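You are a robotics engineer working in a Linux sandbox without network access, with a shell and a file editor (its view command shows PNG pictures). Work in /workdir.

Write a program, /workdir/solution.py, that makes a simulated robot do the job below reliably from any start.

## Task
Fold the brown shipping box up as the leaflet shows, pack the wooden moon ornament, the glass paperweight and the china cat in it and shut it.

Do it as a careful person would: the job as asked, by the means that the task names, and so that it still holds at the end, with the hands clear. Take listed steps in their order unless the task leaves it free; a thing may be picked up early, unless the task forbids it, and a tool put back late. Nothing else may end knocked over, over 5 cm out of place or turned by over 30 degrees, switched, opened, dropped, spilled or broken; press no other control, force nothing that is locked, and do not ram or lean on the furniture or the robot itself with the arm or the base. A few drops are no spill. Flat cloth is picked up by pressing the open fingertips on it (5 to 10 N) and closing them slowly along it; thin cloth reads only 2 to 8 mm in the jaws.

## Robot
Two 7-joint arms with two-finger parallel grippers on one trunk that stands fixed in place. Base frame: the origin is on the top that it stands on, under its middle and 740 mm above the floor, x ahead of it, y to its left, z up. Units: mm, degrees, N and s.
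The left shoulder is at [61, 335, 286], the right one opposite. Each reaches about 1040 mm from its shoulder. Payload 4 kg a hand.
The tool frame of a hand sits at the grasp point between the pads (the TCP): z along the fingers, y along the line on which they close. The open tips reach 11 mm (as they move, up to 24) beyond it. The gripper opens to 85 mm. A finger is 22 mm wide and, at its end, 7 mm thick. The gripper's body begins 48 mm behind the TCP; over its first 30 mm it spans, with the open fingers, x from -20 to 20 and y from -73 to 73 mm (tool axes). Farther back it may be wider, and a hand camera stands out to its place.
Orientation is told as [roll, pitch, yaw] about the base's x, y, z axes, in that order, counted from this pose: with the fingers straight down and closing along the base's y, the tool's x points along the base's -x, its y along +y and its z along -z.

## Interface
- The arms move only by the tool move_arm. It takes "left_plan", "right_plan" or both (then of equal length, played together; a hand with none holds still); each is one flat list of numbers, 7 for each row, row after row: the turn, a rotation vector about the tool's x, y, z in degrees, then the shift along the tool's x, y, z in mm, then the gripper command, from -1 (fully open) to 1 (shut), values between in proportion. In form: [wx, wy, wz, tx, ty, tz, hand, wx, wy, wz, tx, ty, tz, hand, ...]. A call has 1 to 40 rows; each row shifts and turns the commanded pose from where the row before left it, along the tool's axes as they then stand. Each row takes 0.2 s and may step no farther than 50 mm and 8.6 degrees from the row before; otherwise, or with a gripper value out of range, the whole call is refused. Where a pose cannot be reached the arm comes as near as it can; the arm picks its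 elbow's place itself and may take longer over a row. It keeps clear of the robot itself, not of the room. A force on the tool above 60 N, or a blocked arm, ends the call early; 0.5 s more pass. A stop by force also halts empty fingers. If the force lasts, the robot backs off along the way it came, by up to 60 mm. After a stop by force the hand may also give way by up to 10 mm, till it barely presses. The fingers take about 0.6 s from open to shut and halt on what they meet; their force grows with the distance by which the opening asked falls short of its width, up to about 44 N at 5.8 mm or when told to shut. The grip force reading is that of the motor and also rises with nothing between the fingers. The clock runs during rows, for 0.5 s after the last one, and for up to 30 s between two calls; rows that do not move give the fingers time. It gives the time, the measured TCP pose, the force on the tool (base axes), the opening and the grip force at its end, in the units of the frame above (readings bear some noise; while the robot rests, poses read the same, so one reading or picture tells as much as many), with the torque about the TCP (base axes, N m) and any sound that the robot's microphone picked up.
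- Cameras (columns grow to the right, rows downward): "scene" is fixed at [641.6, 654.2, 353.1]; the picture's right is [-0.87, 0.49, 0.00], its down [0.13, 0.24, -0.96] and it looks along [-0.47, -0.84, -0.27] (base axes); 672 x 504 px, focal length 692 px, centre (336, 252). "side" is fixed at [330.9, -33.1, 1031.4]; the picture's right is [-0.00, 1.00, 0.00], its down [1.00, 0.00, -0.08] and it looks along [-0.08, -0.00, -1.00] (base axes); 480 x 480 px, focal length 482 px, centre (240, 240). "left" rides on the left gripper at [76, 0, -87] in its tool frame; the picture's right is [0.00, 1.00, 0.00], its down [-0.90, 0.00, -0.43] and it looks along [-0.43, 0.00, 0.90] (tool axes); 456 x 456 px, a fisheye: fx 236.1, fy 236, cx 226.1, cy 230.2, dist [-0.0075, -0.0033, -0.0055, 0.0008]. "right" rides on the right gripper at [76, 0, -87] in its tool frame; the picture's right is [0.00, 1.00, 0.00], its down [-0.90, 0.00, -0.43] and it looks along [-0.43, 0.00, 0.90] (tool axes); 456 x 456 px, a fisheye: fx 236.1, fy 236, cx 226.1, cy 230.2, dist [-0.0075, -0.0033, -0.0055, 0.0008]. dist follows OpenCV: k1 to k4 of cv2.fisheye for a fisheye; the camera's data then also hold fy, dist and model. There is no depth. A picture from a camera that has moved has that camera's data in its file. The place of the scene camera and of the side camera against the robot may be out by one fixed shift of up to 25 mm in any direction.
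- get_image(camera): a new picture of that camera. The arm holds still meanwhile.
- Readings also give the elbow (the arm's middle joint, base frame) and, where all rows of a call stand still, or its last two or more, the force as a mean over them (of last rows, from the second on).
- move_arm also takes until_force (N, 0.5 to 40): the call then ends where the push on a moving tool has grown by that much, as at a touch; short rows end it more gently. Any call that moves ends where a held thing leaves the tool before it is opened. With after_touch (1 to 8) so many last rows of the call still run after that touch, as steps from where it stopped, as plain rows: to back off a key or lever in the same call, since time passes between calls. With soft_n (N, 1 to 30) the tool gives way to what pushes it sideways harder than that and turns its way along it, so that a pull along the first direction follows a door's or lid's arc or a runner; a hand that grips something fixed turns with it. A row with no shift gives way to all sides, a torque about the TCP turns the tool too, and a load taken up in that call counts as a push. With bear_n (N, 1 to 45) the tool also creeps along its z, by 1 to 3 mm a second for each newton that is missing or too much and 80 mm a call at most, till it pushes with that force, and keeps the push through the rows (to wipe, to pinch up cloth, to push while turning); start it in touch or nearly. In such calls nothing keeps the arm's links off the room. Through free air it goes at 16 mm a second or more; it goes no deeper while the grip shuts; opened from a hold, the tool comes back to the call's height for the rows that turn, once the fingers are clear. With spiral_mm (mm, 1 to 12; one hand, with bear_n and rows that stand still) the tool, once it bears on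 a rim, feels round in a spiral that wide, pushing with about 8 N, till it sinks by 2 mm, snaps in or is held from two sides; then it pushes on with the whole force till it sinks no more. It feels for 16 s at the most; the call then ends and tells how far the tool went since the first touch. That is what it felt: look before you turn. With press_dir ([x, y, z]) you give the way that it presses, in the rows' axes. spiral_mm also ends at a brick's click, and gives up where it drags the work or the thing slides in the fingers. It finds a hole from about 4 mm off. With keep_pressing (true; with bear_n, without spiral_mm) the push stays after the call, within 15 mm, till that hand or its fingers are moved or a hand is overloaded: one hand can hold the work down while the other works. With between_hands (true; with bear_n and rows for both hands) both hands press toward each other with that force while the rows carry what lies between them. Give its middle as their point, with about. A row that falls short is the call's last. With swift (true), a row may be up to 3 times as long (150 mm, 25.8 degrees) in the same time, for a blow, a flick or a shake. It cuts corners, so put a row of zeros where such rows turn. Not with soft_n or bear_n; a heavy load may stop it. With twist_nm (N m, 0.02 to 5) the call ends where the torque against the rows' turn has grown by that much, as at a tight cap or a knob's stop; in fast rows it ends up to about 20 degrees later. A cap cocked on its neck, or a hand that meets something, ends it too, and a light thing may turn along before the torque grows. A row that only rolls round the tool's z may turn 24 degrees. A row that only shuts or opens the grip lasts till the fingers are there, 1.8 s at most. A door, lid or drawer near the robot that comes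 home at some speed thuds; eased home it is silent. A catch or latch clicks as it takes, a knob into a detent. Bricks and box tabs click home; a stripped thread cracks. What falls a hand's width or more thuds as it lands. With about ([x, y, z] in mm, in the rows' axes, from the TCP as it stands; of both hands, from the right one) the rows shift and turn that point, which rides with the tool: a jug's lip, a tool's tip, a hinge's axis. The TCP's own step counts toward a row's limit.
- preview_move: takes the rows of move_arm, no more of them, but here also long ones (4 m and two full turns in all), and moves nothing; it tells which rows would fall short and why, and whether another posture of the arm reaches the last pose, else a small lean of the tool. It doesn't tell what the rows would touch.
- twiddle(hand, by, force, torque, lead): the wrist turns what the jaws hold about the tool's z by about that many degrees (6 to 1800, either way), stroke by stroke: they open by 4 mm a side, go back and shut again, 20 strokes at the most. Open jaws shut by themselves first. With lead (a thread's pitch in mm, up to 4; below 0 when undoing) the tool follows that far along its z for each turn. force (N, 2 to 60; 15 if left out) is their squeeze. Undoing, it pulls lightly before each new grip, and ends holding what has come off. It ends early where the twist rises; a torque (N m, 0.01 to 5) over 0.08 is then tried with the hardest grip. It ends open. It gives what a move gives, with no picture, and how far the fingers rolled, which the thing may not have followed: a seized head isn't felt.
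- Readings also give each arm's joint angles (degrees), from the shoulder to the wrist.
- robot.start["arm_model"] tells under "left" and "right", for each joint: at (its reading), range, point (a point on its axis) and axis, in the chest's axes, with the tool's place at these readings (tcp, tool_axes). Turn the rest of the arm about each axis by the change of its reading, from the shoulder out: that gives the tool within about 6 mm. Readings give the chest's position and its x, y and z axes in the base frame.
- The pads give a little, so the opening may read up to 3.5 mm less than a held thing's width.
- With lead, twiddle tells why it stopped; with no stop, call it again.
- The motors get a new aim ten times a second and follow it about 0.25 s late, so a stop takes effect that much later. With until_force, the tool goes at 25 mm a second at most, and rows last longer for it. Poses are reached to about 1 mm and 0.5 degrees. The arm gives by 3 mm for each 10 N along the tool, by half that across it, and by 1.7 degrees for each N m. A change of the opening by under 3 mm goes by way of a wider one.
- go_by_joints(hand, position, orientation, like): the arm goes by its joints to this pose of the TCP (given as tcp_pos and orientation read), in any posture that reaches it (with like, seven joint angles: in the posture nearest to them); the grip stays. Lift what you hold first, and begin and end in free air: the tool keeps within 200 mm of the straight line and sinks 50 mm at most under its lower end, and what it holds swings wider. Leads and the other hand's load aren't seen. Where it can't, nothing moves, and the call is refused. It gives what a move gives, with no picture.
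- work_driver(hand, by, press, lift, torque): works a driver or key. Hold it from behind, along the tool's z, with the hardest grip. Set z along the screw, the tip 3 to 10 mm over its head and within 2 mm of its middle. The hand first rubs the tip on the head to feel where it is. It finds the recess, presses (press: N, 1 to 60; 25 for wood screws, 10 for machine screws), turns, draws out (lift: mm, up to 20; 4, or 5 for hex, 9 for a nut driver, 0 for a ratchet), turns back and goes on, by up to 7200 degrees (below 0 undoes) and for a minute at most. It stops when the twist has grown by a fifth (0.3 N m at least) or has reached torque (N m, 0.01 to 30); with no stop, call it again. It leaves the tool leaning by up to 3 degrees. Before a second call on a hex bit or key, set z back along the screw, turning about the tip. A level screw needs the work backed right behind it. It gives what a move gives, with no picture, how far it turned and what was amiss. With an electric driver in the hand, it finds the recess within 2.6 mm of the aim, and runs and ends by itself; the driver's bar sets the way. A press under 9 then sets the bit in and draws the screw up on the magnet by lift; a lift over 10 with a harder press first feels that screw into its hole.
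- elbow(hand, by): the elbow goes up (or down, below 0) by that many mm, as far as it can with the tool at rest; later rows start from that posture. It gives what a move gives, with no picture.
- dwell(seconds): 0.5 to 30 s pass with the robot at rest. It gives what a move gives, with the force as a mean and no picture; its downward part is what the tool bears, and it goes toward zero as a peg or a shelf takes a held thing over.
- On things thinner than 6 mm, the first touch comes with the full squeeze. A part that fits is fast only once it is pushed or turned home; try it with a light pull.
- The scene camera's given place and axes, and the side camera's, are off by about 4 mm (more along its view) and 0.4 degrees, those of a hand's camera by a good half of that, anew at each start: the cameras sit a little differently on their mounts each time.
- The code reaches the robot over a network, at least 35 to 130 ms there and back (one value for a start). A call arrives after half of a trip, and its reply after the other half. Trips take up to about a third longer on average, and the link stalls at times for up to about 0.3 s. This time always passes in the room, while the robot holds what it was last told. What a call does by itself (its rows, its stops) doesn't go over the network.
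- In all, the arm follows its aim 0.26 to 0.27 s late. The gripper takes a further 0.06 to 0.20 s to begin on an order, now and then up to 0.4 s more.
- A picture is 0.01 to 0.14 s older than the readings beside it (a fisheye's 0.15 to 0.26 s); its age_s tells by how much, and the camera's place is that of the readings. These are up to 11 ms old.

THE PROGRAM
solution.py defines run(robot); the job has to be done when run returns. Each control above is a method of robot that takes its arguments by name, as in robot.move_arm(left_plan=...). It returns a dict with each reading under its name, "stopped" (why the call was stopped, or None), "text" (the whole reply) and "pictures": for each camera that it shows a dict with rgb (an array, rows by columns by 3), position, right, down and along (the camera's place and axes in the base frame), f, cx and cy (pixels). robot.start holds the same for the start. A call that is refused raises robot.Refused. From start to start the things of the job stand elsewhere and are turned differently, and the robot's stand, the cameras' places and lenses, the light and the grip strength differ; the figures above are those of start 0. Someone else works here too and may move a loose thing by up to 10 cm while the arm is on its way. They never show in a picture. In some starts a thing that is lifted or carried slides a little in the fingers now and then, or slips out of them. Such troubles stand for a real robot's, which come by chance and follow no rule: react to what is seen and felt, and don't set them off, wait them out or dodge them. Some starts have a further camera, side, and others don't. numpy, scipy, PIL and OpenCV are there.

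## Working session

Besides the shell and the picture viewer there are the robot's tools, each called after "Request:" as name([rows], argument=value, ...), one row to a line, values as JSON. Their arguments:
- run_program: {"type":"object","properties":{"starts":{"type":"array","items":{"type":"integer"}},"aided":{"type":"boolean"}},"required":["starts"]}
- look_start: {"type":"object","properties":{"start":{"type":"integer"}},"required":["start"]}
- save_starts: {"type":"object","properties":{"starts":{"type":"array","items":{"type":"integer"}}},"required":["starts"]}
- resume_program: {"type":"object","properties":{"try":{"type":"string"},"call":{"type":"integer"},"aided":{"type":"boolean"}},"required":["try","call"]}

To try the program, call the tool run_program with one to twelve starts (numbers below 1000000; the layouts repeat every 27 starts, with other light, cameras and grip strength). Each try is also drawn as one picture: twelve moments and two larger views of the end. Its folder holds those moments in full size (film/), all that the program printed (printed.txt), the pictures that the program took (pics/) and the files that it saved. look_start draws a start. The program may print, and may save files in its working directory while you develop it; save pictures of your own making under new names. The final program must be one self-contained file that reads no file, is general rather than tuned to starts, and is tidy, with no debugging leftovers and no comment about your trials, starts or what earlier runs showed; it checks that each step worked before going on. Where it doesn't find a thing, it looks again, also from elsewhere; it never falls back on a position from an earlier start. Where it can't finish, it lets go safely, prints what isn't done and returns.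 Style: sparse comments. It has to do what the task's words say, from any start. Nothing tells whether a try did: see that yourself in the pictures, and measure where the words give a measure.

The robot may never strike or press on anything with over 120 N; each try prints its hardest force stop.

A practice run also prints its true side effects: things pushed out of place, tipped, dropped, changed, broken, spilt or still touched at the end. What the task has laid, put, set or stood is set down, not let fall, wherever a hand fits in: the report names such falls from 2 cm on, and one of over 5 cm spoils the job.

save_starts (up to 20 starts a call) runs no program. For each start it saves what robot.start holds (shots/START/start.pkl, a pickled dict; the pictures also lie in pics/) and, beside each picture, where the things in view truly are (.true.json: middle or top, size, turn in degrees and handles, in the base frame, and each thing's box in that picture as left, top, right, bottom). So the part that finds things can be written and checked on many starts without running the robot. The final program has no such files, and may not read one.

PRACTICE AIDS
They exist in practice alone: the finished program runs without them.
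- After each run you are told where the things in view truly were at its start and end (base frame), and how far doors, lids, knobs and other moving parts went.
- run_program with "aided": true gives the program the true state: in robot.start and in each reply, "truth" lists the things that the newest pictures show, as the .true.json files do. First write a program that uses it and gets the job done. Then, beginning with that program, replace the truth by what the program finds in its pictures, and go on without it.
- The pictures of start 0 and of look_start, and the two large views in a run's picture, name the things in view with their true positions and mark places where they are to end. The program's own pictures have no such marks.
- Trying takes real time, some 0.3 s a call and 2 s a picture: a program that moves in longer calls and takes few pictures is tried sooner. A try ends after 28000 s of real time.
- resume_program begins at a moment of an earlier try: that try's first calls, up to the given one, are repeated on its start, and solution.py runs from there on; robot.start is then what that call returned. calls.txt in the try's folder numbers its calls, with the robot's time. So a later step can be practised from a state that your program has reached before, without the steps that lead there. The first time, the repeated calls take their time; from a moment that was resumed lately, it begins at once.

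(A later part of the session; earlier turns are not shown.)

Request:
run_program(starts=[40,48], aided=true)

```text
start 40: the program ran to its end; ended at 910 s after 514 calls; force stops 0; side effects: none; picture: runs/050_start40/film.png
truly, at the start (base frame, mm): brown shipping box middle [225.0, -194.0, 2.0], turned -10.0 degrees; wooden moon ornament middle [220.0, 197.0, 14.0], turned -29.0 degrees; brown shipping box inside top [225.0, -193.0, 3.0], turned -10.0 degrees; glass paperweight middle [215.0, 316.0, 16.0], turned 15.0 degrees; china cat middle [309.0, 184.0, 14.0], turned 172.0 degrees; brown shipping box right back ear middle [361.0, -117.0, 2.0], turned to 0.0 degrees (shut 90.0, open 0.0); brown shipping box right lid wing middle [368.0, -20.0, 2.0], turned to 0.0 degrees (shut 90.0, open 0.0); brown shipping box right side middle [345.0, -215.0, 2.0], turned to 0.0 degrees (shut 90.0, open 0.0); brown shipping box back wall middle [241.0, -96.0, 2.0], turned to -0.0 degrees (shut 90.0, open 0.0); brown shipping box lid middle [257.0, -4.0, 2.0], turned to -0.0 degrees (shut 90.0, open 0.0); brown shipping box right front ear middle [328.0, -315.0, 2.0], turned to -0.0 degrees (shut 90.0, open 0.0); brown shipping box lid flap middle [272.0, 85.0, 2.0], turned to 0.0 degrees (shut 90.0, open 0.0); small dome middle [265.0, 495.0, 26.0], turned 90.0 degrees; model tree middle [185.0, 420.0, 22.0], turned 90.0 degrees; brown shipping box front wall middle [208.0, -292.0, 2.0], turned to -0.0 degrees (shut 90.0, open 0.0); brown shipping box wall top middle [204.0, -318.0, 2.0], turned to -0.0 degrees (shut 90.0, open 0.0)
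truly, at the end (base frame, mm): brown shipping box middle [234.0, -230.0, 2.0], turned -22.0 degrees; wooden moon ornament middle [176.0, -229.0, 17.0], turned -22.0 degrees; brown shipping box inside top [234.0, -229.0, 3.0], turned -22.0 degrees; glass paperweight middle [283.0, -272.0, 19.0], turned 0.0 degrees; china cat middle [250.0, -199.0, 17.0], turned 61.0 degrees; brown shipping box lid middle [235.0, -226.0, 45.0], turned to 90.7 degrees (shut 90.0, open 0.0); brown shipping box right back ear middle [330.0, -190.0, 24.0], turned to 90.1 degrees (shut 90.0, open 0.0); brown shipping box back wall middle [262.0, -160.0, 24.0], turned to 90.5 degrees (shut 90.0, open 0.0); brown shipping box right lid wing middle [322.0, -264.0, 28.0], turned to 87.5 degrees (shut 90.0, open 0.0); brown shipping box right side middle [325.0, -268.0, 24.0], turned to 89.3 degrees (shut 90.0, open 0.0); brown shipping box wall top middle [206.0, -298.0, 47.0], turned to 88.5 degrees (shut 90.0, open 0.0); brown shipping box left back ear middle [193.0, -135.0, 24.0], turned to 90.9 degrees (shut 90.0, open 0.0); brown shipping box right front ear middle [271.0, -325.0, 24.0], turned to 89.6 degrees (shut 90.0, open 0.0); brown shipping box lid flap middle [209.0, -290.0, 25.0], turned to 96.7 degrees (shut 90.0, open 0.0); brown shipping box inner wall middle [207.0, -295.0, 25.0], turned to 90.6 degrees (shut 90.0, open 0.0); brown shipping box left lid wing middle [146.0, -192.0, 28.0], turned to 87.5 degrees (shut 90.0, open 0.0)
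truly, parts that move: brown shipping box right back ear turns from 90 (shut) to 0 (open) degrees: 0 at the start, -61.1 to 156.5 on the way, 90.1 at the end; brown shipping box right lid wing turns from 90 (shut) to 0 (open) degrees: 0 at the start, 0 to 99.4 on the way, 87.5 at the end; brown shipping box right side turns from 90 (shut) to 0 (open) degrees: 0 at the start, 0 to 155.3 on the way, 89.3 at the end; brown shipping box back wall turns from 90 (shut) to 0 (open) degrees: -0 at the start, -8.1 to 90.6 on the way, 90.5 at the end; brown shipping box lid turns from 90 (shut) to 0 (open) degrees: -0 at the start, -0.8 to 90.7 on the way, 90.7 at the end; brown shipping box right front ear turns from 90 (shut) to 0 (open) degrees: -0 at the start, -61.1 to 147.8 on the way, 89.6 at the end; brown shipping box lid flap turns from 90 (shut) to 0 (open) degrees: 0 at the start, 0 to 171.2 on the way, 96.7 at the end; brown shipping box front wall turns from 90 (shut) to 0 (open) degrees: -0 at the start, -0.1 to 90.9 on the way, 89.3 at the end
While locking the front: the hand felt nothing where it should have.
Before packing the china cat: there is no free way for the hands.
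The box is folded, packed and shut.

start 48: the program ran to its end; ended at 688 s after 396 calls; force stops 0; side effects: none; picture: runs/050_start48/film.png
truly, at the start (base frame, mm): brown shipping box middle [199.0, 119.0, 2.0], turned -34.0 degrees; wooden moon ornament middle [104.0, 557.0, 14.0], turned 116.0 degrees; brown shipping box inside top [200.0, 121.0, 3.0], turned -34.0 degrees; glass paperweight middle [249.0, 530.0, 16.0], turned -83.0 degrees; china cat middle [314.0, 630.0, 14.0], turned 141.0 degrees; brown shipping box right side middle [300.0, 52.0, 2.0], turned to 0.0 degrees (shut 90.0, open 0.0); brown shipping box right back ear middle [355.0, 134.0, 2.0], turned to 0.0 degrees (shut 90.0, open 0.0); brown shipping box right front ear middle [244.0, -33.0, 2.0], turned to -0.0 degrees (shut 90.0, open 0.0); brown shipping box right lid wing middle [400.0, 221.0, 2.0], turned to 0.0 degrees (shut 90.0, open 0.0); wide tower middle [105.0, 820.0, 47.0], turned 90.0 degrees; brown shipping box back wall middle [254.0, 202.0, 2.0], turned to -0.0 degrees (shut 90.0, open 0.0); model tree middle [185.0, 820.0, 22.0], turned 90.0 degrees; brown shipping box front wall middle [144.0, 37.0, 2.0], turned to -0.0 degrees (shut 90.0, open 0.0); brown shipping box wall top middle [130.0, 15.0, 2.0], turned to -0.0 degrees (shut 90.0, open 0.0); brown shipping box lid middle [306.0, 280.0, 2.0], turned to -0.0 degrees (shut 90.0, open 0.0); brown shipping box inner wall middle [116.0, -6.0, 2.0], turned to 0.0 degrees (shut 90.0, open 0.0)
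truly, at the end (base frame, mm): brown shipping box middle [242.0, 47.0, 2.0], turned 169.0 degrees; wooden moon ornament middle [104.0, 557.0, 14.0], turned 116.0 degrees; brown shipping box inside top [242.0, 45.0, 3.0], turned 169.0 degrees; glass paperweight middle [249.0, 530.0, 16.0], turned -83.0 degrees; china cat middle [314.0, 630.0, 14.0], turned 141.0 degrees; brown shipping box inner wall middle [260.0, 143.0, 58.0], turned to 29.8 degrees (shut 90.0, open 0.0); brown shipping box wall top middle [262.0, 154.0, 36.0], turned to 47.5 degrees (shut 90.0, open 0.0); brown shipping box left front ear middle [326.0, 108.0, 25.0], turned to 85.7 degrees (shut 90.0, open 0.0); brown shipping box front wall middle [259.0, 138.0, 17.0], turned to 43.7 degrees (shut 90.0, open 0.0); brown shipping box left lid wing middle [315.0, -167.0, 2.0], turned to 0.6 degrees (shut 90.0, open 0.0); brown shipping box left back ear middle [302.0, -40.0, 25.0], turned to 87.5 degrees (shut 90.0, open 0.0); brown shipping box left side middle [340.0, 28.0, 24.0], turned to 87.3 degrees (shut 90.0, open 0.0); brown shipping box right front ear middle [186.0, 133.0, 24.0], turned to 88.4 degrees (shut 90.0, open 0.0); brown shipping box lid middle [206.0, -143.0, 2.0], turned to -0.0 degrees (shut 90.0, open 0.0); brown shipping box lid flap middle [190.0, -231.0, 2.0], turned to 0.3 degrees (shut 90.0, open 0.0); brown shipping box back wall middle [224.0, -51.0, 2.0], turned to 0.0 degrees (shut 90.0, open 0.0)
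truly, parts that move: brown shipping box right side turns from 90 (shut) to 0 (open) degrees: 0 at the start, 0 to 154.1 on the way, 89.9 at the end; brown shipping box right back ear turns from 90 (shut) to 0 (open) degrees: 0 at the start, -57.3 to 151.3 on the way, 85.8 at the end; brown shipping box right front ear turns from 90 (shut) to 0 (open) degrees: -0 at the start, -57.3 to 154.3 on the way, 88.4 at the end; brown shipping box right lid wing turns from 90 (shut) to 0 (open) degrees: 0 at the start, 0 to 0.5 on the way, 0.5 at the end; brown shipping box back wall turns from 90 (shut) to 0 (open) degrees: -0 at the start, -6 to 0.3 on the way, 0 at the end; brown shipping box front wall turns from 90 (shut) to 0 (open) degrees: -0 at the start, -1.1 to 91.3 on the way, 43.7 at the end; brown shipping box wall top turns from 90 (shut) to 0 (open) degrees: -0 at the start, -0.1 to 96 on the way, 47.5 at the end; brown shipping box lid turns from 90 (shut) to 0 (open) degrees: -0 at the start, -0.2 to 4.6 on the way, -0 at the end
While locking the front: the inner wall jammed.
While locking the front: the hand felt nothing where it should have.
While locking the front: the hand felt nothing where it should have.
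While locking the front: the hand felt nothing where it should have.
While locking the front: the hand felt nothing where it should have.
Stopped, as repeated tries failed. Not done: locking the front, creasing the right wing, creasing the left wing, creasing the flap, raising the back, packing the wooden moon ornament, packing the glass paperweight, packing the china cat, creasing the lid, tucking the wings in, shutting the lid.
```

```bash
cd /workdir; grep -v '^#[0-9]* [0-9]*s locate' runs/050_start40/log.txt | cut -c1-230
```

```text
#20 34s survey box=[226 -197 350.4] front=375 things=([220 196 140],[215 315 8],[310 183 6]) true=((220,197,14),(215,316,16),(309,184,14)) TRUE [225 -194 -10.0]
#20 34s place place=(186,-163,350) promise=16.1 now=-2.9 step=folding the right side up 
#20 34s slide place=(186,-163,350) stop=(186,-163,350) plan={score=16.0 margin=20.0 side=1 work={spot=(0,50) turn=0 lean=0} help={spot=0}} 
#33 70s plan step=folding the right side up plan={score=14.5 margin=20.0 side=1 work={along=0 yaw=0 tilt=0} help={spot=(-60,45) yaw=0 lean=(-14,14)}} 
#50 97s edge beyond=-3.7 give=15.9 ground=0.18 force=19.0 
#60 118s choose scores=(-17479,-17477,-18520,-17996,-17497,-16701,-15552,-14573,-13483,-12349,-10686,-10137,-8299,-8302,-7979,-7410,-6095,-2053,0,-4408,-7193,-7704,-8092,-8644,-9309) 
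#60 118s DONE folding the right side up [192 -176 348.9 RS=91 RFE=-31 RBE=-31] TRUE [192 -174 -11.0 RS=91 RFE=-32 RBE=-32]
#60 118s plan step=folding the left side up plan={score=14.3 margin=20.0 side=1 work={along=0 yaw=180 tilt=0} help={spot=(60,-45) yaw=0 lean=(20,0)}} 
#78 145s edge beyond=-3.6 give=14.1 ground=0.18 force=19.6 
#88 166s choose scores=(-11281,-11482,-12437,-12319,-12159,-11706,-11194,-10887,-10742,-10420,-10019,-9506,-8720,-7891,-6826,-5601,-3727,0,-1222,-2981,-4630,-5338,-6033,-6758,-7348) 
#88 166s DONE folding the left side up [198 -176 348.2 RS=88 LS=88 RFE=-32 LFE=-29 RBE=-28 LBE=-28] TRUE [197 -174 -12.0 RS=91 LS=88 RFE=-32 LFE=-24 RBE=-32 LBE=-24]
#88 166s plan step=folding the right back ear in plan={score=16.8 margin=20.0 side=-1 work={yaw=0 lean=(14,0)} help={spot=(0,220) yaw=0 lean=(0,0)}} 
#106 193s choose scores=(0,-3228,-3217,-3095,-2786,-2261,-1808,-1436,-1463,-1502,-1527,-1441,-1403,-1129,-486,-1,-973,-1150) 
#106 193s DONE folding the right back ear in [198 -177 348.2 RS=83 LS=92 RFE=-33 LFE=-28 RBE=90 LBE=-24] TRUE [198 -174 -12.0 RS=81 LS=88 RFE=-32 LFE=-24 RBE=90 LBE=-24]
#106 193s plan step=folding the right front ear in plan={score=17.4 margin=20.0 side=-1 work={yaw=0 lean=(14,0)} help={spot=(0,220) yaw=0 lean=(0,0)}} 
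#124 220s choose scores=(0,-1254,-1280,-1243,-1113,-837,-770,-754,-688,-640,-571,-631,-540,-398,-359,0,-612,-794) 
#124 220s DONE folding the right front ear in [197 -177 348.2 RS=88 LS=92 RFE=90 LFE=-27 RBE=89 LBE=-24] TRUE [198 -174 -12.0 RS=86 LS=88 RFE=84 LFE=-24 RBE=90 LBE=-24]
#124 220s plan step=folding the left back ear in plan={score=12.9 margin=20.0 side=1 work={yaw=270 lean=(10,-10)} help={spot=(60,-150) yaw=0 lean=(20,0)}} 
#143 250s choose scores=(-1311,-2240,-1980,-1703,-1471,-975,-45,0,-429,-753,-998,-1114,-1217,-1289,-1399,-1311,-1441,-1582) 
#143 250s FAILED folding the left back ear in [226 -220 343.3 RS=88 LS=87 RFE=90 LFE=-26 RBE=90 LBE=9] TRUE [227 -219 -17.0 RS=86 LS=87 RFE=84 LFE=-49 RBE=90 LBE=7]
#143 250s plan step=folding the left back ear in plan={score=15.3 margin=20.0 side=1 work={yaw=270 lean=(0,0)} help={spot=(0,-30) yaw=0 lean=(20,0)}} 
#161 275s choose scores=(-69,-2442,-2498,-2740,-2974,-3028,-3104,-2854,-2637,-2562,-2423,-2239,-2137,-1883,-1275,0,-883,-951) 
#161 275s DONE folding the left back ear in [227 -220 343.1 RS=90 LS=83 RFE=90 LFE=-29 RBE=90 LBE=91] TRUE [227 -218 -17.0 RS=86 LS=83 RFE=84 LFE=-45 RBE=89 LBE=91]
#161 275s place place=(227,-220,203) promise=18.0 now=-13.4 step=folding the left front ear in 
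#161 275s slide place=(227,-220,203) stop=(227,-220,203) plan={score=13.4 margin=20.0 side=-1 work={spot=(-103,35) turn=0 lean=15} help={spot=0}} 
#175 328s plan step=folding the left front ear in plan={score=14.8 margin=20.0 side=-1 work={yaw=180 lean=(-14,0)} help={spot=(0,-150) yaw=0 lean=(0,0)}} 
#194 357s choose scores=(0,-2363,-2540,-2580,-2582,-2336,-2248,-2256,-2178,-1929,-1768,-1614,-1359,-1307,-1107,-0,-633,-860) 
#194 357s DONE folding the left front ear in [231 -221 202.7 RS=88 LS=90 RFE=89 LFE=90 RBE=88 LBE=91] TRUE [230 -221 -157.0 RS=86 LS=86 RFE=84 LFE=90 RBE=89 LBE=91]
#194 357s plan step=raising the front plan={score=15.4 margin=20.0 side=1 work={hand=-1 yaw=90 lean=0} help={spot=(0,50) yaw=90 lean=(-14,14)}} 
#211 381s front edge y=-168 force=7.1 push=4.4 ground=0.61 
#223 400s choose scores=(0,-10642,-11701,-13159,-12440,-10017,-7328,-590,-8848,-13393,-17930,-19766,-21200) 
#223 400s DONE raising the front [230 -223 202.8 RS=89 LS=88 RFE=89 LFE=91 RBE=89 LBE=91 FW=47 WT=2 IW=1] TRUE [230 -222 -157.0 RS=86 LS=86 RFE=84 LFE=90 RBE=89 LBE=91 FW=47 WT=4 IW=1]
#223 400s plan step=locking the front plan={score=12.2 margin=19.8 side=1 work={x=0 yaw=90 tilt=-12} help={spot=(0,100) yaw=90 lean=(0,20)}} 
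#236 418s roll angle=30 force=(0,0,0) TRUE [230 -222 -157.0 RS=85 LS=86 RFE=84 LFE=90 RBE=89 LBE=91 FW=50 WT=20 LID=1]
#237 420s roll angle=60 force=(0,-0,-0) TRUE [230 -222 -157.0 RS=85 LS=86 RFE=84 LFE=90 RBE=89 LBE=91 FW=50 WT=20 LID=1]
#238 421s roll angle=90 force=(0,-0,0) TRUE [230 -222 -157.0 RS=85 LS=86 RFE=84 LFE=90 RBE=89 LBE=91 FW=50 WT=20 LID=1]
#239 422s push push=7 reached=-78 force=(0,-0,0) TRUE [230 -222 -157.0 RS=85 LS=86 RFE=84 LFE=90 RBE=89 LBE=91 FW=50 WT=20 LID=1]
#242 428s PRINT While locking the front: the hand felt nothing where it should have.
#247 432s choose scores=(-899,-4078,-2480,-157,0,-3990,-8040,-9666,-10350) 
#247 432s FAILED locking the front [230 -222 202.7 RS=86 LS=89 RFE=89 LFE=91 RBE=89 LBE=91 FW=61 WT=2 IW=1] TRUE [230 -222 -157.0 RS=85 LS=86 RFE=84 LFE=90 RBE=89 LBE=91 FW=50 WT=20]
#247 432s plan step=locking the front plan={score=12.3 margin=19.8 side=1 work={x=0 yaw=90 tilt=-12} help={spot=(0,100) yaw=90 lean=(0,20)}} 
#260 451s roll angle=30 force=(1,3,6) TRUE [230 -222 -157.0 RS=90 LS=90 RFE=89 LFE=89 RBE=89 LBE=91 FW=83 WT=88 IW=28 LID=1]
#261 452s roll angle=60 force=(1,6,1) TRUE [230 -222 -157.0 RS=90 LS=90 RFE=89 LFE=89 RBE=89 LBE=91 FW=86 WT=75 IW=71 LID=1]
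#262 454s roll angle=90 force=(0,16,0) TRUE [230 -221 -158.0 RS=90 LS=90 RFE=90 LFE=90 RBE=89 LBE=91 FW=88 WT=81 IW=86 LID=1]
#263 455s push push=7 reached=-65 force=(-1,18,0) TRUE [229 -219 -157.0 RS=90 LS=90 RFE=90 LFE=90 RBE=89 LBE=91 FW=89 WT=75 IW=96 LID=1]
#264 456s push push=12 reached=-71 force=(0,16,0) TRUE [228 -218 -157.0 RS=90 LS=90 RFE=90 LFE=90 RBE=89 LBE=91 FW=90 WT=71 IW=109 LID=1]
#267 462s move_arm heard: click, click
#273 469s rim z=47.7 force=(-0,7,27) clicks=2 TRUE [228 -218 -157.0 RS=90 LS=90 RFE=90 LFE=91 RBE=89 LBE=91 FW=91 WT=88 IW=91 LID=1]
#278 473s choose scores=(-179,-8489,-9570,-9373,-8962,-8247,-7202,-3643,0) 
#278 473s DONE locking the front [228 -219 202.8 RS=91 LS=93 RFE=89 LFE=91 RBE=90 LBE=91 FW=89 WT=89 IW=90] TRUE [228 -219 -157.0 RS=90 LS=90 RFE=90 LFE=90 RBE=89 LBE=91 FW=89 WT=89 IW=90]
#278 473s plan step=creasing the flap plan={score=14.1 margin=20.0 side=-1 work={along=0 yaw=0 tilt=12} help={spot=(-0,140) yaw=180 lean=(-0,-20)}} 
#291 492s edge beyond=0.07 give=13.1 ground=0.91 force=22.8 
#301 512s choose scores=(-10503,-10576,-10597,-11353,-11199,-10981,-10656,-10106,-9110,-8149,-6904,-5786,-4297,-4981,-5364,-5486,-5614,-5408,-4538,-1608,0,-2025,-3846,-4356,-5008) 
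#301 512s DONE creasing the flap [228 -223 202.9 RS=92 LS=92 RFE=86 LFE=91 RBE=90 LBE=90 FW=92 WT=89 IW=90 FL=102] TRUE [229 -222 -157.0 RS=90 LS=90 RFE=90 LFE=90 RBE=89 LBE=91 FW=89 WT=89 IW=90 FL=101 LW=1]
#301 512s plan step=creasing the right wing plan={score=12.5 margin=20.0 side=-1 work={along=20 yaw=0 tilt=12} help={spot=(-45,162) yaw=180 lean=(-0,-20)}} 
#314 532s edge beyond=-7.2 give=7.9 ground=1.0 force=21.6 
#323 545s choose scores=(-3219,-3066,-2928,-2162,-1435,-885,-789,-595,-408,0,-144,-1664,-2118,-1804,-2155,-2285,-2390,-2486,-2512,-2523,-2516,-2533,-2508,-2485,-2476) 
#323 545s DONE creasing the right wing [232 -226 202.0 RS=90 LS=92 RFE=85 LFE=90 RBE=90 LBE=90 FW=90 WT=80 IW=91 FL=103 RW=46] TRUE [232 -225 -158.0 RS=90 LS=90 RFE=90 LFE=90 RBE=89 LBE=91 FW=89 WT=89 IW=90 FL=101 RW=44 LW=1]
#323 545s place place=(232,-226,337) promise=16.0 now=-107 step=creasing the left wing 
#323 545s slide place=(232,-226,337) stop=(232,-226,337) plan={score=13.4 margin=20.0 side=1 work={spot=(-98,0) turn=0 lean=15} help={spot=2}} 
#335 592s plan step=creasing the left wing plan={score=12.7 margin=20.0 side=-1 work={along=0 yaw=0 tilt=0} help={spot=(15,157) yaw=90 lean=(14,14)}} 
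#336 592s preview_move right hand would fall short: row 25, 26, 27, 28 (row 25: the arm would meet the other arm; short by 15.0 mm and 4.0 degrees; no clear posture reaches the last pose from here; it does with the tool turned by 
#339 596s preview_move right hand would fall short: row 25, 26, 27, 28 (row 25: the arm would meet the other arm; short by 15.0 mm and 4.0 degrees; another posture of the arm reaches the last pose)
#355 620s edge beyond=-10.2 give=10.6 ground=0.18 force=21.3 
#364 634s choose scores=(-4795,-4487,-4173,-3148,-2008,-1536,-1118,-697,-318,0,-16,-1320,-2544,-2695,-3318,-4042,-4374,-4829,-5126,-5460,-5754,-6053,-6357,-6370,-6546) 
#364 634s DONE creasing the left wing [237 -229 336.3 RS=95 LS=90 RFE=86 LFE=86 RBE=90 LBE=90 FW=88 WT=73 IW=93 FL=102 RW=50 LW=48] TRUE [235 -226 -24.0 RS=90 LS=90 RFE=90 LFE=90 RBE=89 LBE=91 FW=89 WT=88 IW=91 FL=101 RW=44 LW=49]
#364 634s plan step=raising the back plan={score=14.6 margin=20.0 side=1 work={x=0 grip=0 yaw=90 tilt=0} help={spot=(35,-20) yaw=270 lean=(20,0)}} 
#391 691s choose scores=(0,-21134,-21879,-20811,-19669,-17324,-14575,-10119,-6551,-1567,-3465,-4599,-5272,-5686,-5947,-6233) 
#391 691s DONE raising the back [241 -230 336.6 RS=98 LS=86 RFE=86 LFE=87 RBE=90 LBE=92 FW=91 WT=73 IW=93 BW=42 FL=102 RW=47 LW=46] TRUE [235 -226 -24.0 RS=89 LS=90 RFE=90 LFE=90 RBE=90 LBE=91 FW=89 WT=88 IW=91 BW=42 FL=96 RW=44 L
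#391 691s carry plan={score=14.5 margin=20.0 side=1 work={yaw=0 lean=12} help={spot=0}} yaw=180 
#394 700s sight name=wooden moon ornament share=0.82 place=[218 196 150] TRUE [220.0, 197.0, 14.0] -29.0 0
#396 702s sight name=wooden moon ornament share=0.84 place=[217 196 154] TRUE [220.0, 197.0, 14.0] -29.0 0
#398 706s grasp gap=48.0 force=(-0,-0,0) 
#405 718s set z=3.9 gap=48.0 
#409 721s sight name=wooden moon ornament share=0.95 place=[175 -224 336] TRUE [178.0, -223.0, 17.0] -24.0 0
#409 721s DONE packing the wooden moon ornament [235 -230 336.1 RS=90 LS=92 RFE=85 LFE=85 RBE=90 LBE=92 FW=91 WT=72 IW=93 BW=41 FL=102 RW=46 LW=45] TRUE [235 -226 -24.0 RS=89 LS=90 RFE=90 LFE=90 RBE=90 LBE=91 FW=89 WT=88 IW=91 BW=
#409 721s carry plan={score=14.1 margin=20.0 side=-1 work={yaw=0 lean=12} help={spot=0}} yaw=345 
#414 735s sight name=glass paperweight share=0.86 place=[212 317 16] TRUE [215.0, 316.0, 16.0] 15.0 0
#416 737s sight name=glass paperweight share=0.87 place=[213 316 16] TRUE [215.0, 316.0, 16.0] 15.0 0
#418 741s grasp gap=47.7 force=(-0,-0,0) 
#425 756s set z=0.80 gap=47.7 
#429 759s sight name=glass paperweight share=0.66 place=[278 -269 334] TRUE [284.0, -269.0, 19.0] -2.0 0
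#429 759s DONE packing the glass paperweight [234 -229 336.2 RS=89 LS=94 RFE=87 LFE=85 RBE=90 LBE=92 FW=92 WT=72 IW=93 BW=42 FL=102 RW=45 LW=47] TRUE [235 -226 -24.0 RS=89 LS=90 RFE=90 LFE=90 RBE=90 LBE=91 FW=89 WT=88 IW=91 BW=42 
#429 759s carry plan={score=18.1 margin=20.0 side=-1 work={yaw=0 lean=12} help={spot=0}} yaw=0 
#429 759s PRINT Before packing the china cat: there is no free way for the hands.
#434 768s carry plan={score=16.7 margin=20.0 side=-1 work={yaw=90 lean=12} help={spot=0}} yaw=180 
#440 778s sight name=china cat share=0.84 place=[315 187 176] TRUE [309.0, 184.0, 14.0] 172.0 0
#442 780s sight name=china cat share=0.84 place=[315 187 350] TRUE [309.0, 184.0, 14.0] 172.0 0
#444 785s grasp gap=38.7 force=(-0,-0,0) 
#452 798s set z=1.2 gap=38.7 
#456 802s sight name=china cat share=0.71 place=[251 -202 620] TRUE [252.0, -195.0, 17.0] 59.0 0
#456 802s DONE packing the china cat [236 -228 336.3 RS=92 LS=92 RFE=86 LFE=83 RBE=90 LBE=92 FW=87 WT=69 IW=93 BW=42 FL=101 RW=46 LW=50] TRUE [235 -226 -24.0 RS=89 LS=90 RFE=90 LFE=90 RBE=90 LBE=91 FW=89 WT=88 IW=91 BW=42 FL=96 RW
#456 802s plan step=creasing the lid plan={score=12.0 margin=20.0 side=1 work={x=0 yaw=90 tilt=0} help={x=45 yaw=-90 tilt=15 lean=-4}} 
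#473 835s choose scores=(0,-10297,-7097,-5521,-3531,-55,-3147,-3858,-4485,-4807) 
#473 835s DONE creasing the lid [237 -227 336.1 RS=91 LS=92 RFE=85 LFE=86 RBE=90 LBE=92 FW=92 WT=69 IW=93 BW=50 LID=24 FL=101 RW=47 LW=48] TRUE [235 -226 -24.0 RS=89 LS=90 RFE=90 LFE=90 RBE=90 LBE=91 FW=89 WT=88 IW=91 BW=91 LID=26
#473 835s plan step=tucking the wings in plan={score=17.2 margin=20.0 side=-1 work={across=1 yaw=0 tilt=0} help={across=-1 yaw=180 tilt=0}} 
#480 858s tuck at=(48,26,136,3,-19,3) forces=((1,0,-0),(0,0,-1)) TRUE [235 -226 -24.0 RS=89 LS=90 RFE=90 LFE=90 RBE=90 LBE=91 FW=89 WT=88 IW=91 BW=48 LID=26 FL=96 RW=44 LW=46]
#481 860s tuck at=(48,26,92,15,-19,3) forces=((5,-0,-0),(-6,1,1)) TRUE [239 -228 -23.0 RS=89 LS=90 RFE=90 LFE=90 RBE=90 LBE=91 FW=89 WT=88 IW=91 BW=47 LID=26 FL=96 RW=92 LW=90]
#482 862s tuck at=(48,26,92,17,-19,14) forces=((5,-0,0),(-5,0,0)) TRUE [240 -229 -22.0 RS=89 LS=90 RFE=90 LFE=90 RBE=90 LBE=91 FW=89 WT=88 IW=91 BW=48 LID=26 FL=96 RW=96 LW=87]
#483 863s tuck at=(48,26,93,17,-19,14) forces=((5,-0,1),(-6,0,0)) TRUE [240 -229 -22.0 RS=89 LS=90 RFE=90 LFE=90 RBE=90 LBE=91 FW=89 WT=88 IW=91 BW=48 LID=26 FL=96 RW=96 LW=87]
#484 864s tuck at=(48,26,93,17,-19,14) forces=((5,0,1),(-5,0,1)) TRUE [240 -229 -22.0 RS=89 LS=90 RFE=90 LFE=90 RBE=90 LBE=91 FW=89 WT=88 IW=91 BW=47 LID=26 FL=96 RW=96 LW=87]
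#485 868s tuck at=(90,48,93,17,-0,14) forces=((4,0,0),(-3,-0,1)) TRUE [236 -232 -22.0 RS=89 LS=90 RFE=90 LFE=90 RBE=90 LBE=91 FW=89 WT=88 IW=91 BW=47 LID=45 FL=96 RW=98 LW=85]
#486 869s tuck at=(90,54,93,17,0,14) forces=((4,-0,0),(-3,-0,2)) TRUE [236 -232 -22.0 RS=89 LS=89 RFE=90 LFE=90 RBE=90 LBE=91 FW=89 WT=88 IW=91 BW=47 LID=51 FL=96 RW=98 LW=86]
#487 870s tuck at=(90,60,93,17,0,14) forces=((3,-1,-0),(-3,0,2)) TRUE [236 -232 -22.0 RS=89 LS=89 RFE=90 LFE=90 RBE=90 LBE=91 FW=89 WT=88 IW=91 BW=47 LID=56 FL=96 RW=96 LW=87]
#488 872s tuck at=(90,66,93,17,0,14) forces=((4,-0,0),(-4,-1,2)) TRUE [236 -231 -22.0 RS=89 LS=89 RFE=90 LFE=90 RBE=90 LBE=91 FW=89 WT=88 IW=91 BW=47 LID=61 FL=96 RW=99 LW=87]
#489 873s tuck at=(90,74,93,17,0,14) forces=((4,1,-0),(-3,-1,2)) TRUE [236 -231 -22.0 RS=89 LS=89 RFE=90 LFE=90 RBE=90 LBE=91 FW=89 WT=88 IW=91 BW=47 LID=68 FL=96 RW=99 LW=87]
#490 875s tuck at=(90,74,115,17,0,14) forces=((0,-0,0),(-0,0,-0)) TRUE [234 -230 -22.0 RS=89 LS=89 RFE=90 LFE=90 RBE=90 LBE=91 FW=89 WT=88 IW=91 BW=47 LID=68 FL=96 RW=87 LW=87]
#494 878s choose scores=(0,-17243) 
#494 878s DONE tucking the wings in [233 -234 338.1 RS=88 LS=89 RFE=89 LFE=90 RBE=90 LBE=90 FW=93 WT=89 IW=90 BW=87 LID=74 FL=99 RW=88 LW=88] TRUE [234 -230 -22.0 RS=89 LS=89 RFE=90 LFE=90 RBE=90 LBE=91 FW=89 WT=88 IW=91 BW=47 LID
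#494 878s plan step=shutting the lid plan={score=18.1 margin=20.0 side=1 work={yaw=180 lean=(0,0)} help={spot=1}} 
#500 888s shut z=75 force=(-1,-0,2) TRUE [234 -230 -22.0 RS=89 LS=89 RFE=90 LFE=90 RBE=90 LBE=91 FW=89 WT=88 IW=91 BW=47 LID=77 FL=97 RW=87 LW=87]
#501 889s shut z=65 force=(-0,-1,2) TRUE [234 -230 -22.0 RS=89 LS=89 RFE=90 LFE=90 RBE=90 LBE=91 FW=89 WT=88 IW=91 BW=47 LID=81 FL=97 RW=87 LW=87]
#502 890s shut z=58 force=(1,-1,2) TRUE [234 -230 -22.0 RS=89 LS=89 RFE=90 LFE=90 RBE=90 LBE=91 FW=89 WT=88 IW=91 BW=47 LID=84 FL=97 RW=87 LW=87]
#503 892s shut z=52 force=(-1,0,2) TRUE [234 -230 -22.0 RS=89 LS=89 RFE=90 LFE=90 RBE=90 LBE=91 FW=89 WT=88 IW=91 BW=47 LID=87 FL=97 RW=87 LW=87]
#504 893s shut z=47 force=(-0,-0,2) TRUE [234 -230 -22.0 RS=89 LS=89 RFE=90 LFE=90 RBE=90 LBE=91 FW=89 WT=88 IW=91 BW=47 LID=89 FL=97 RW=88 LW=87]
#505 894s shut z=43 force=(-0,0,3) TRUE [234 -230 -22.0 RS=89 LS=89 RFE=90 LFE=90 RBE=90 LBE=91 FW=89 WT=88 IW=91 BW=47 LID=90 FL=97 RW=88 LW=88]
#510 901s choose scores=(0,-7850) 
#510 901s DONE shutting the lid [233 -228 337.9 RS=84 LS=93 RFE=90 LFE=90 RBE=89 LBE=88 FW=85 WT=88 IW=90 BW=94 LID=86 FL=98 RW=82 LW=88] TRUE [234 -230 -22.0 RS=89 LS=89 RFE=90 LFE=90 RBE=90 LBE=91 FW=89 WT=88 IW=91 BW=47 LID=91 
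#510 901s PRINT The box is folded, packed and shut.
#514 910s END TRUE [234 -230 -22.0 RS=89 LS=89 RFE=90 LFE=90 RBE=90 LBE=91 FW=89 WT=88 IW=91 BW=90 LID=91 FL=97 RW=88 LW=88] cpu 172
```

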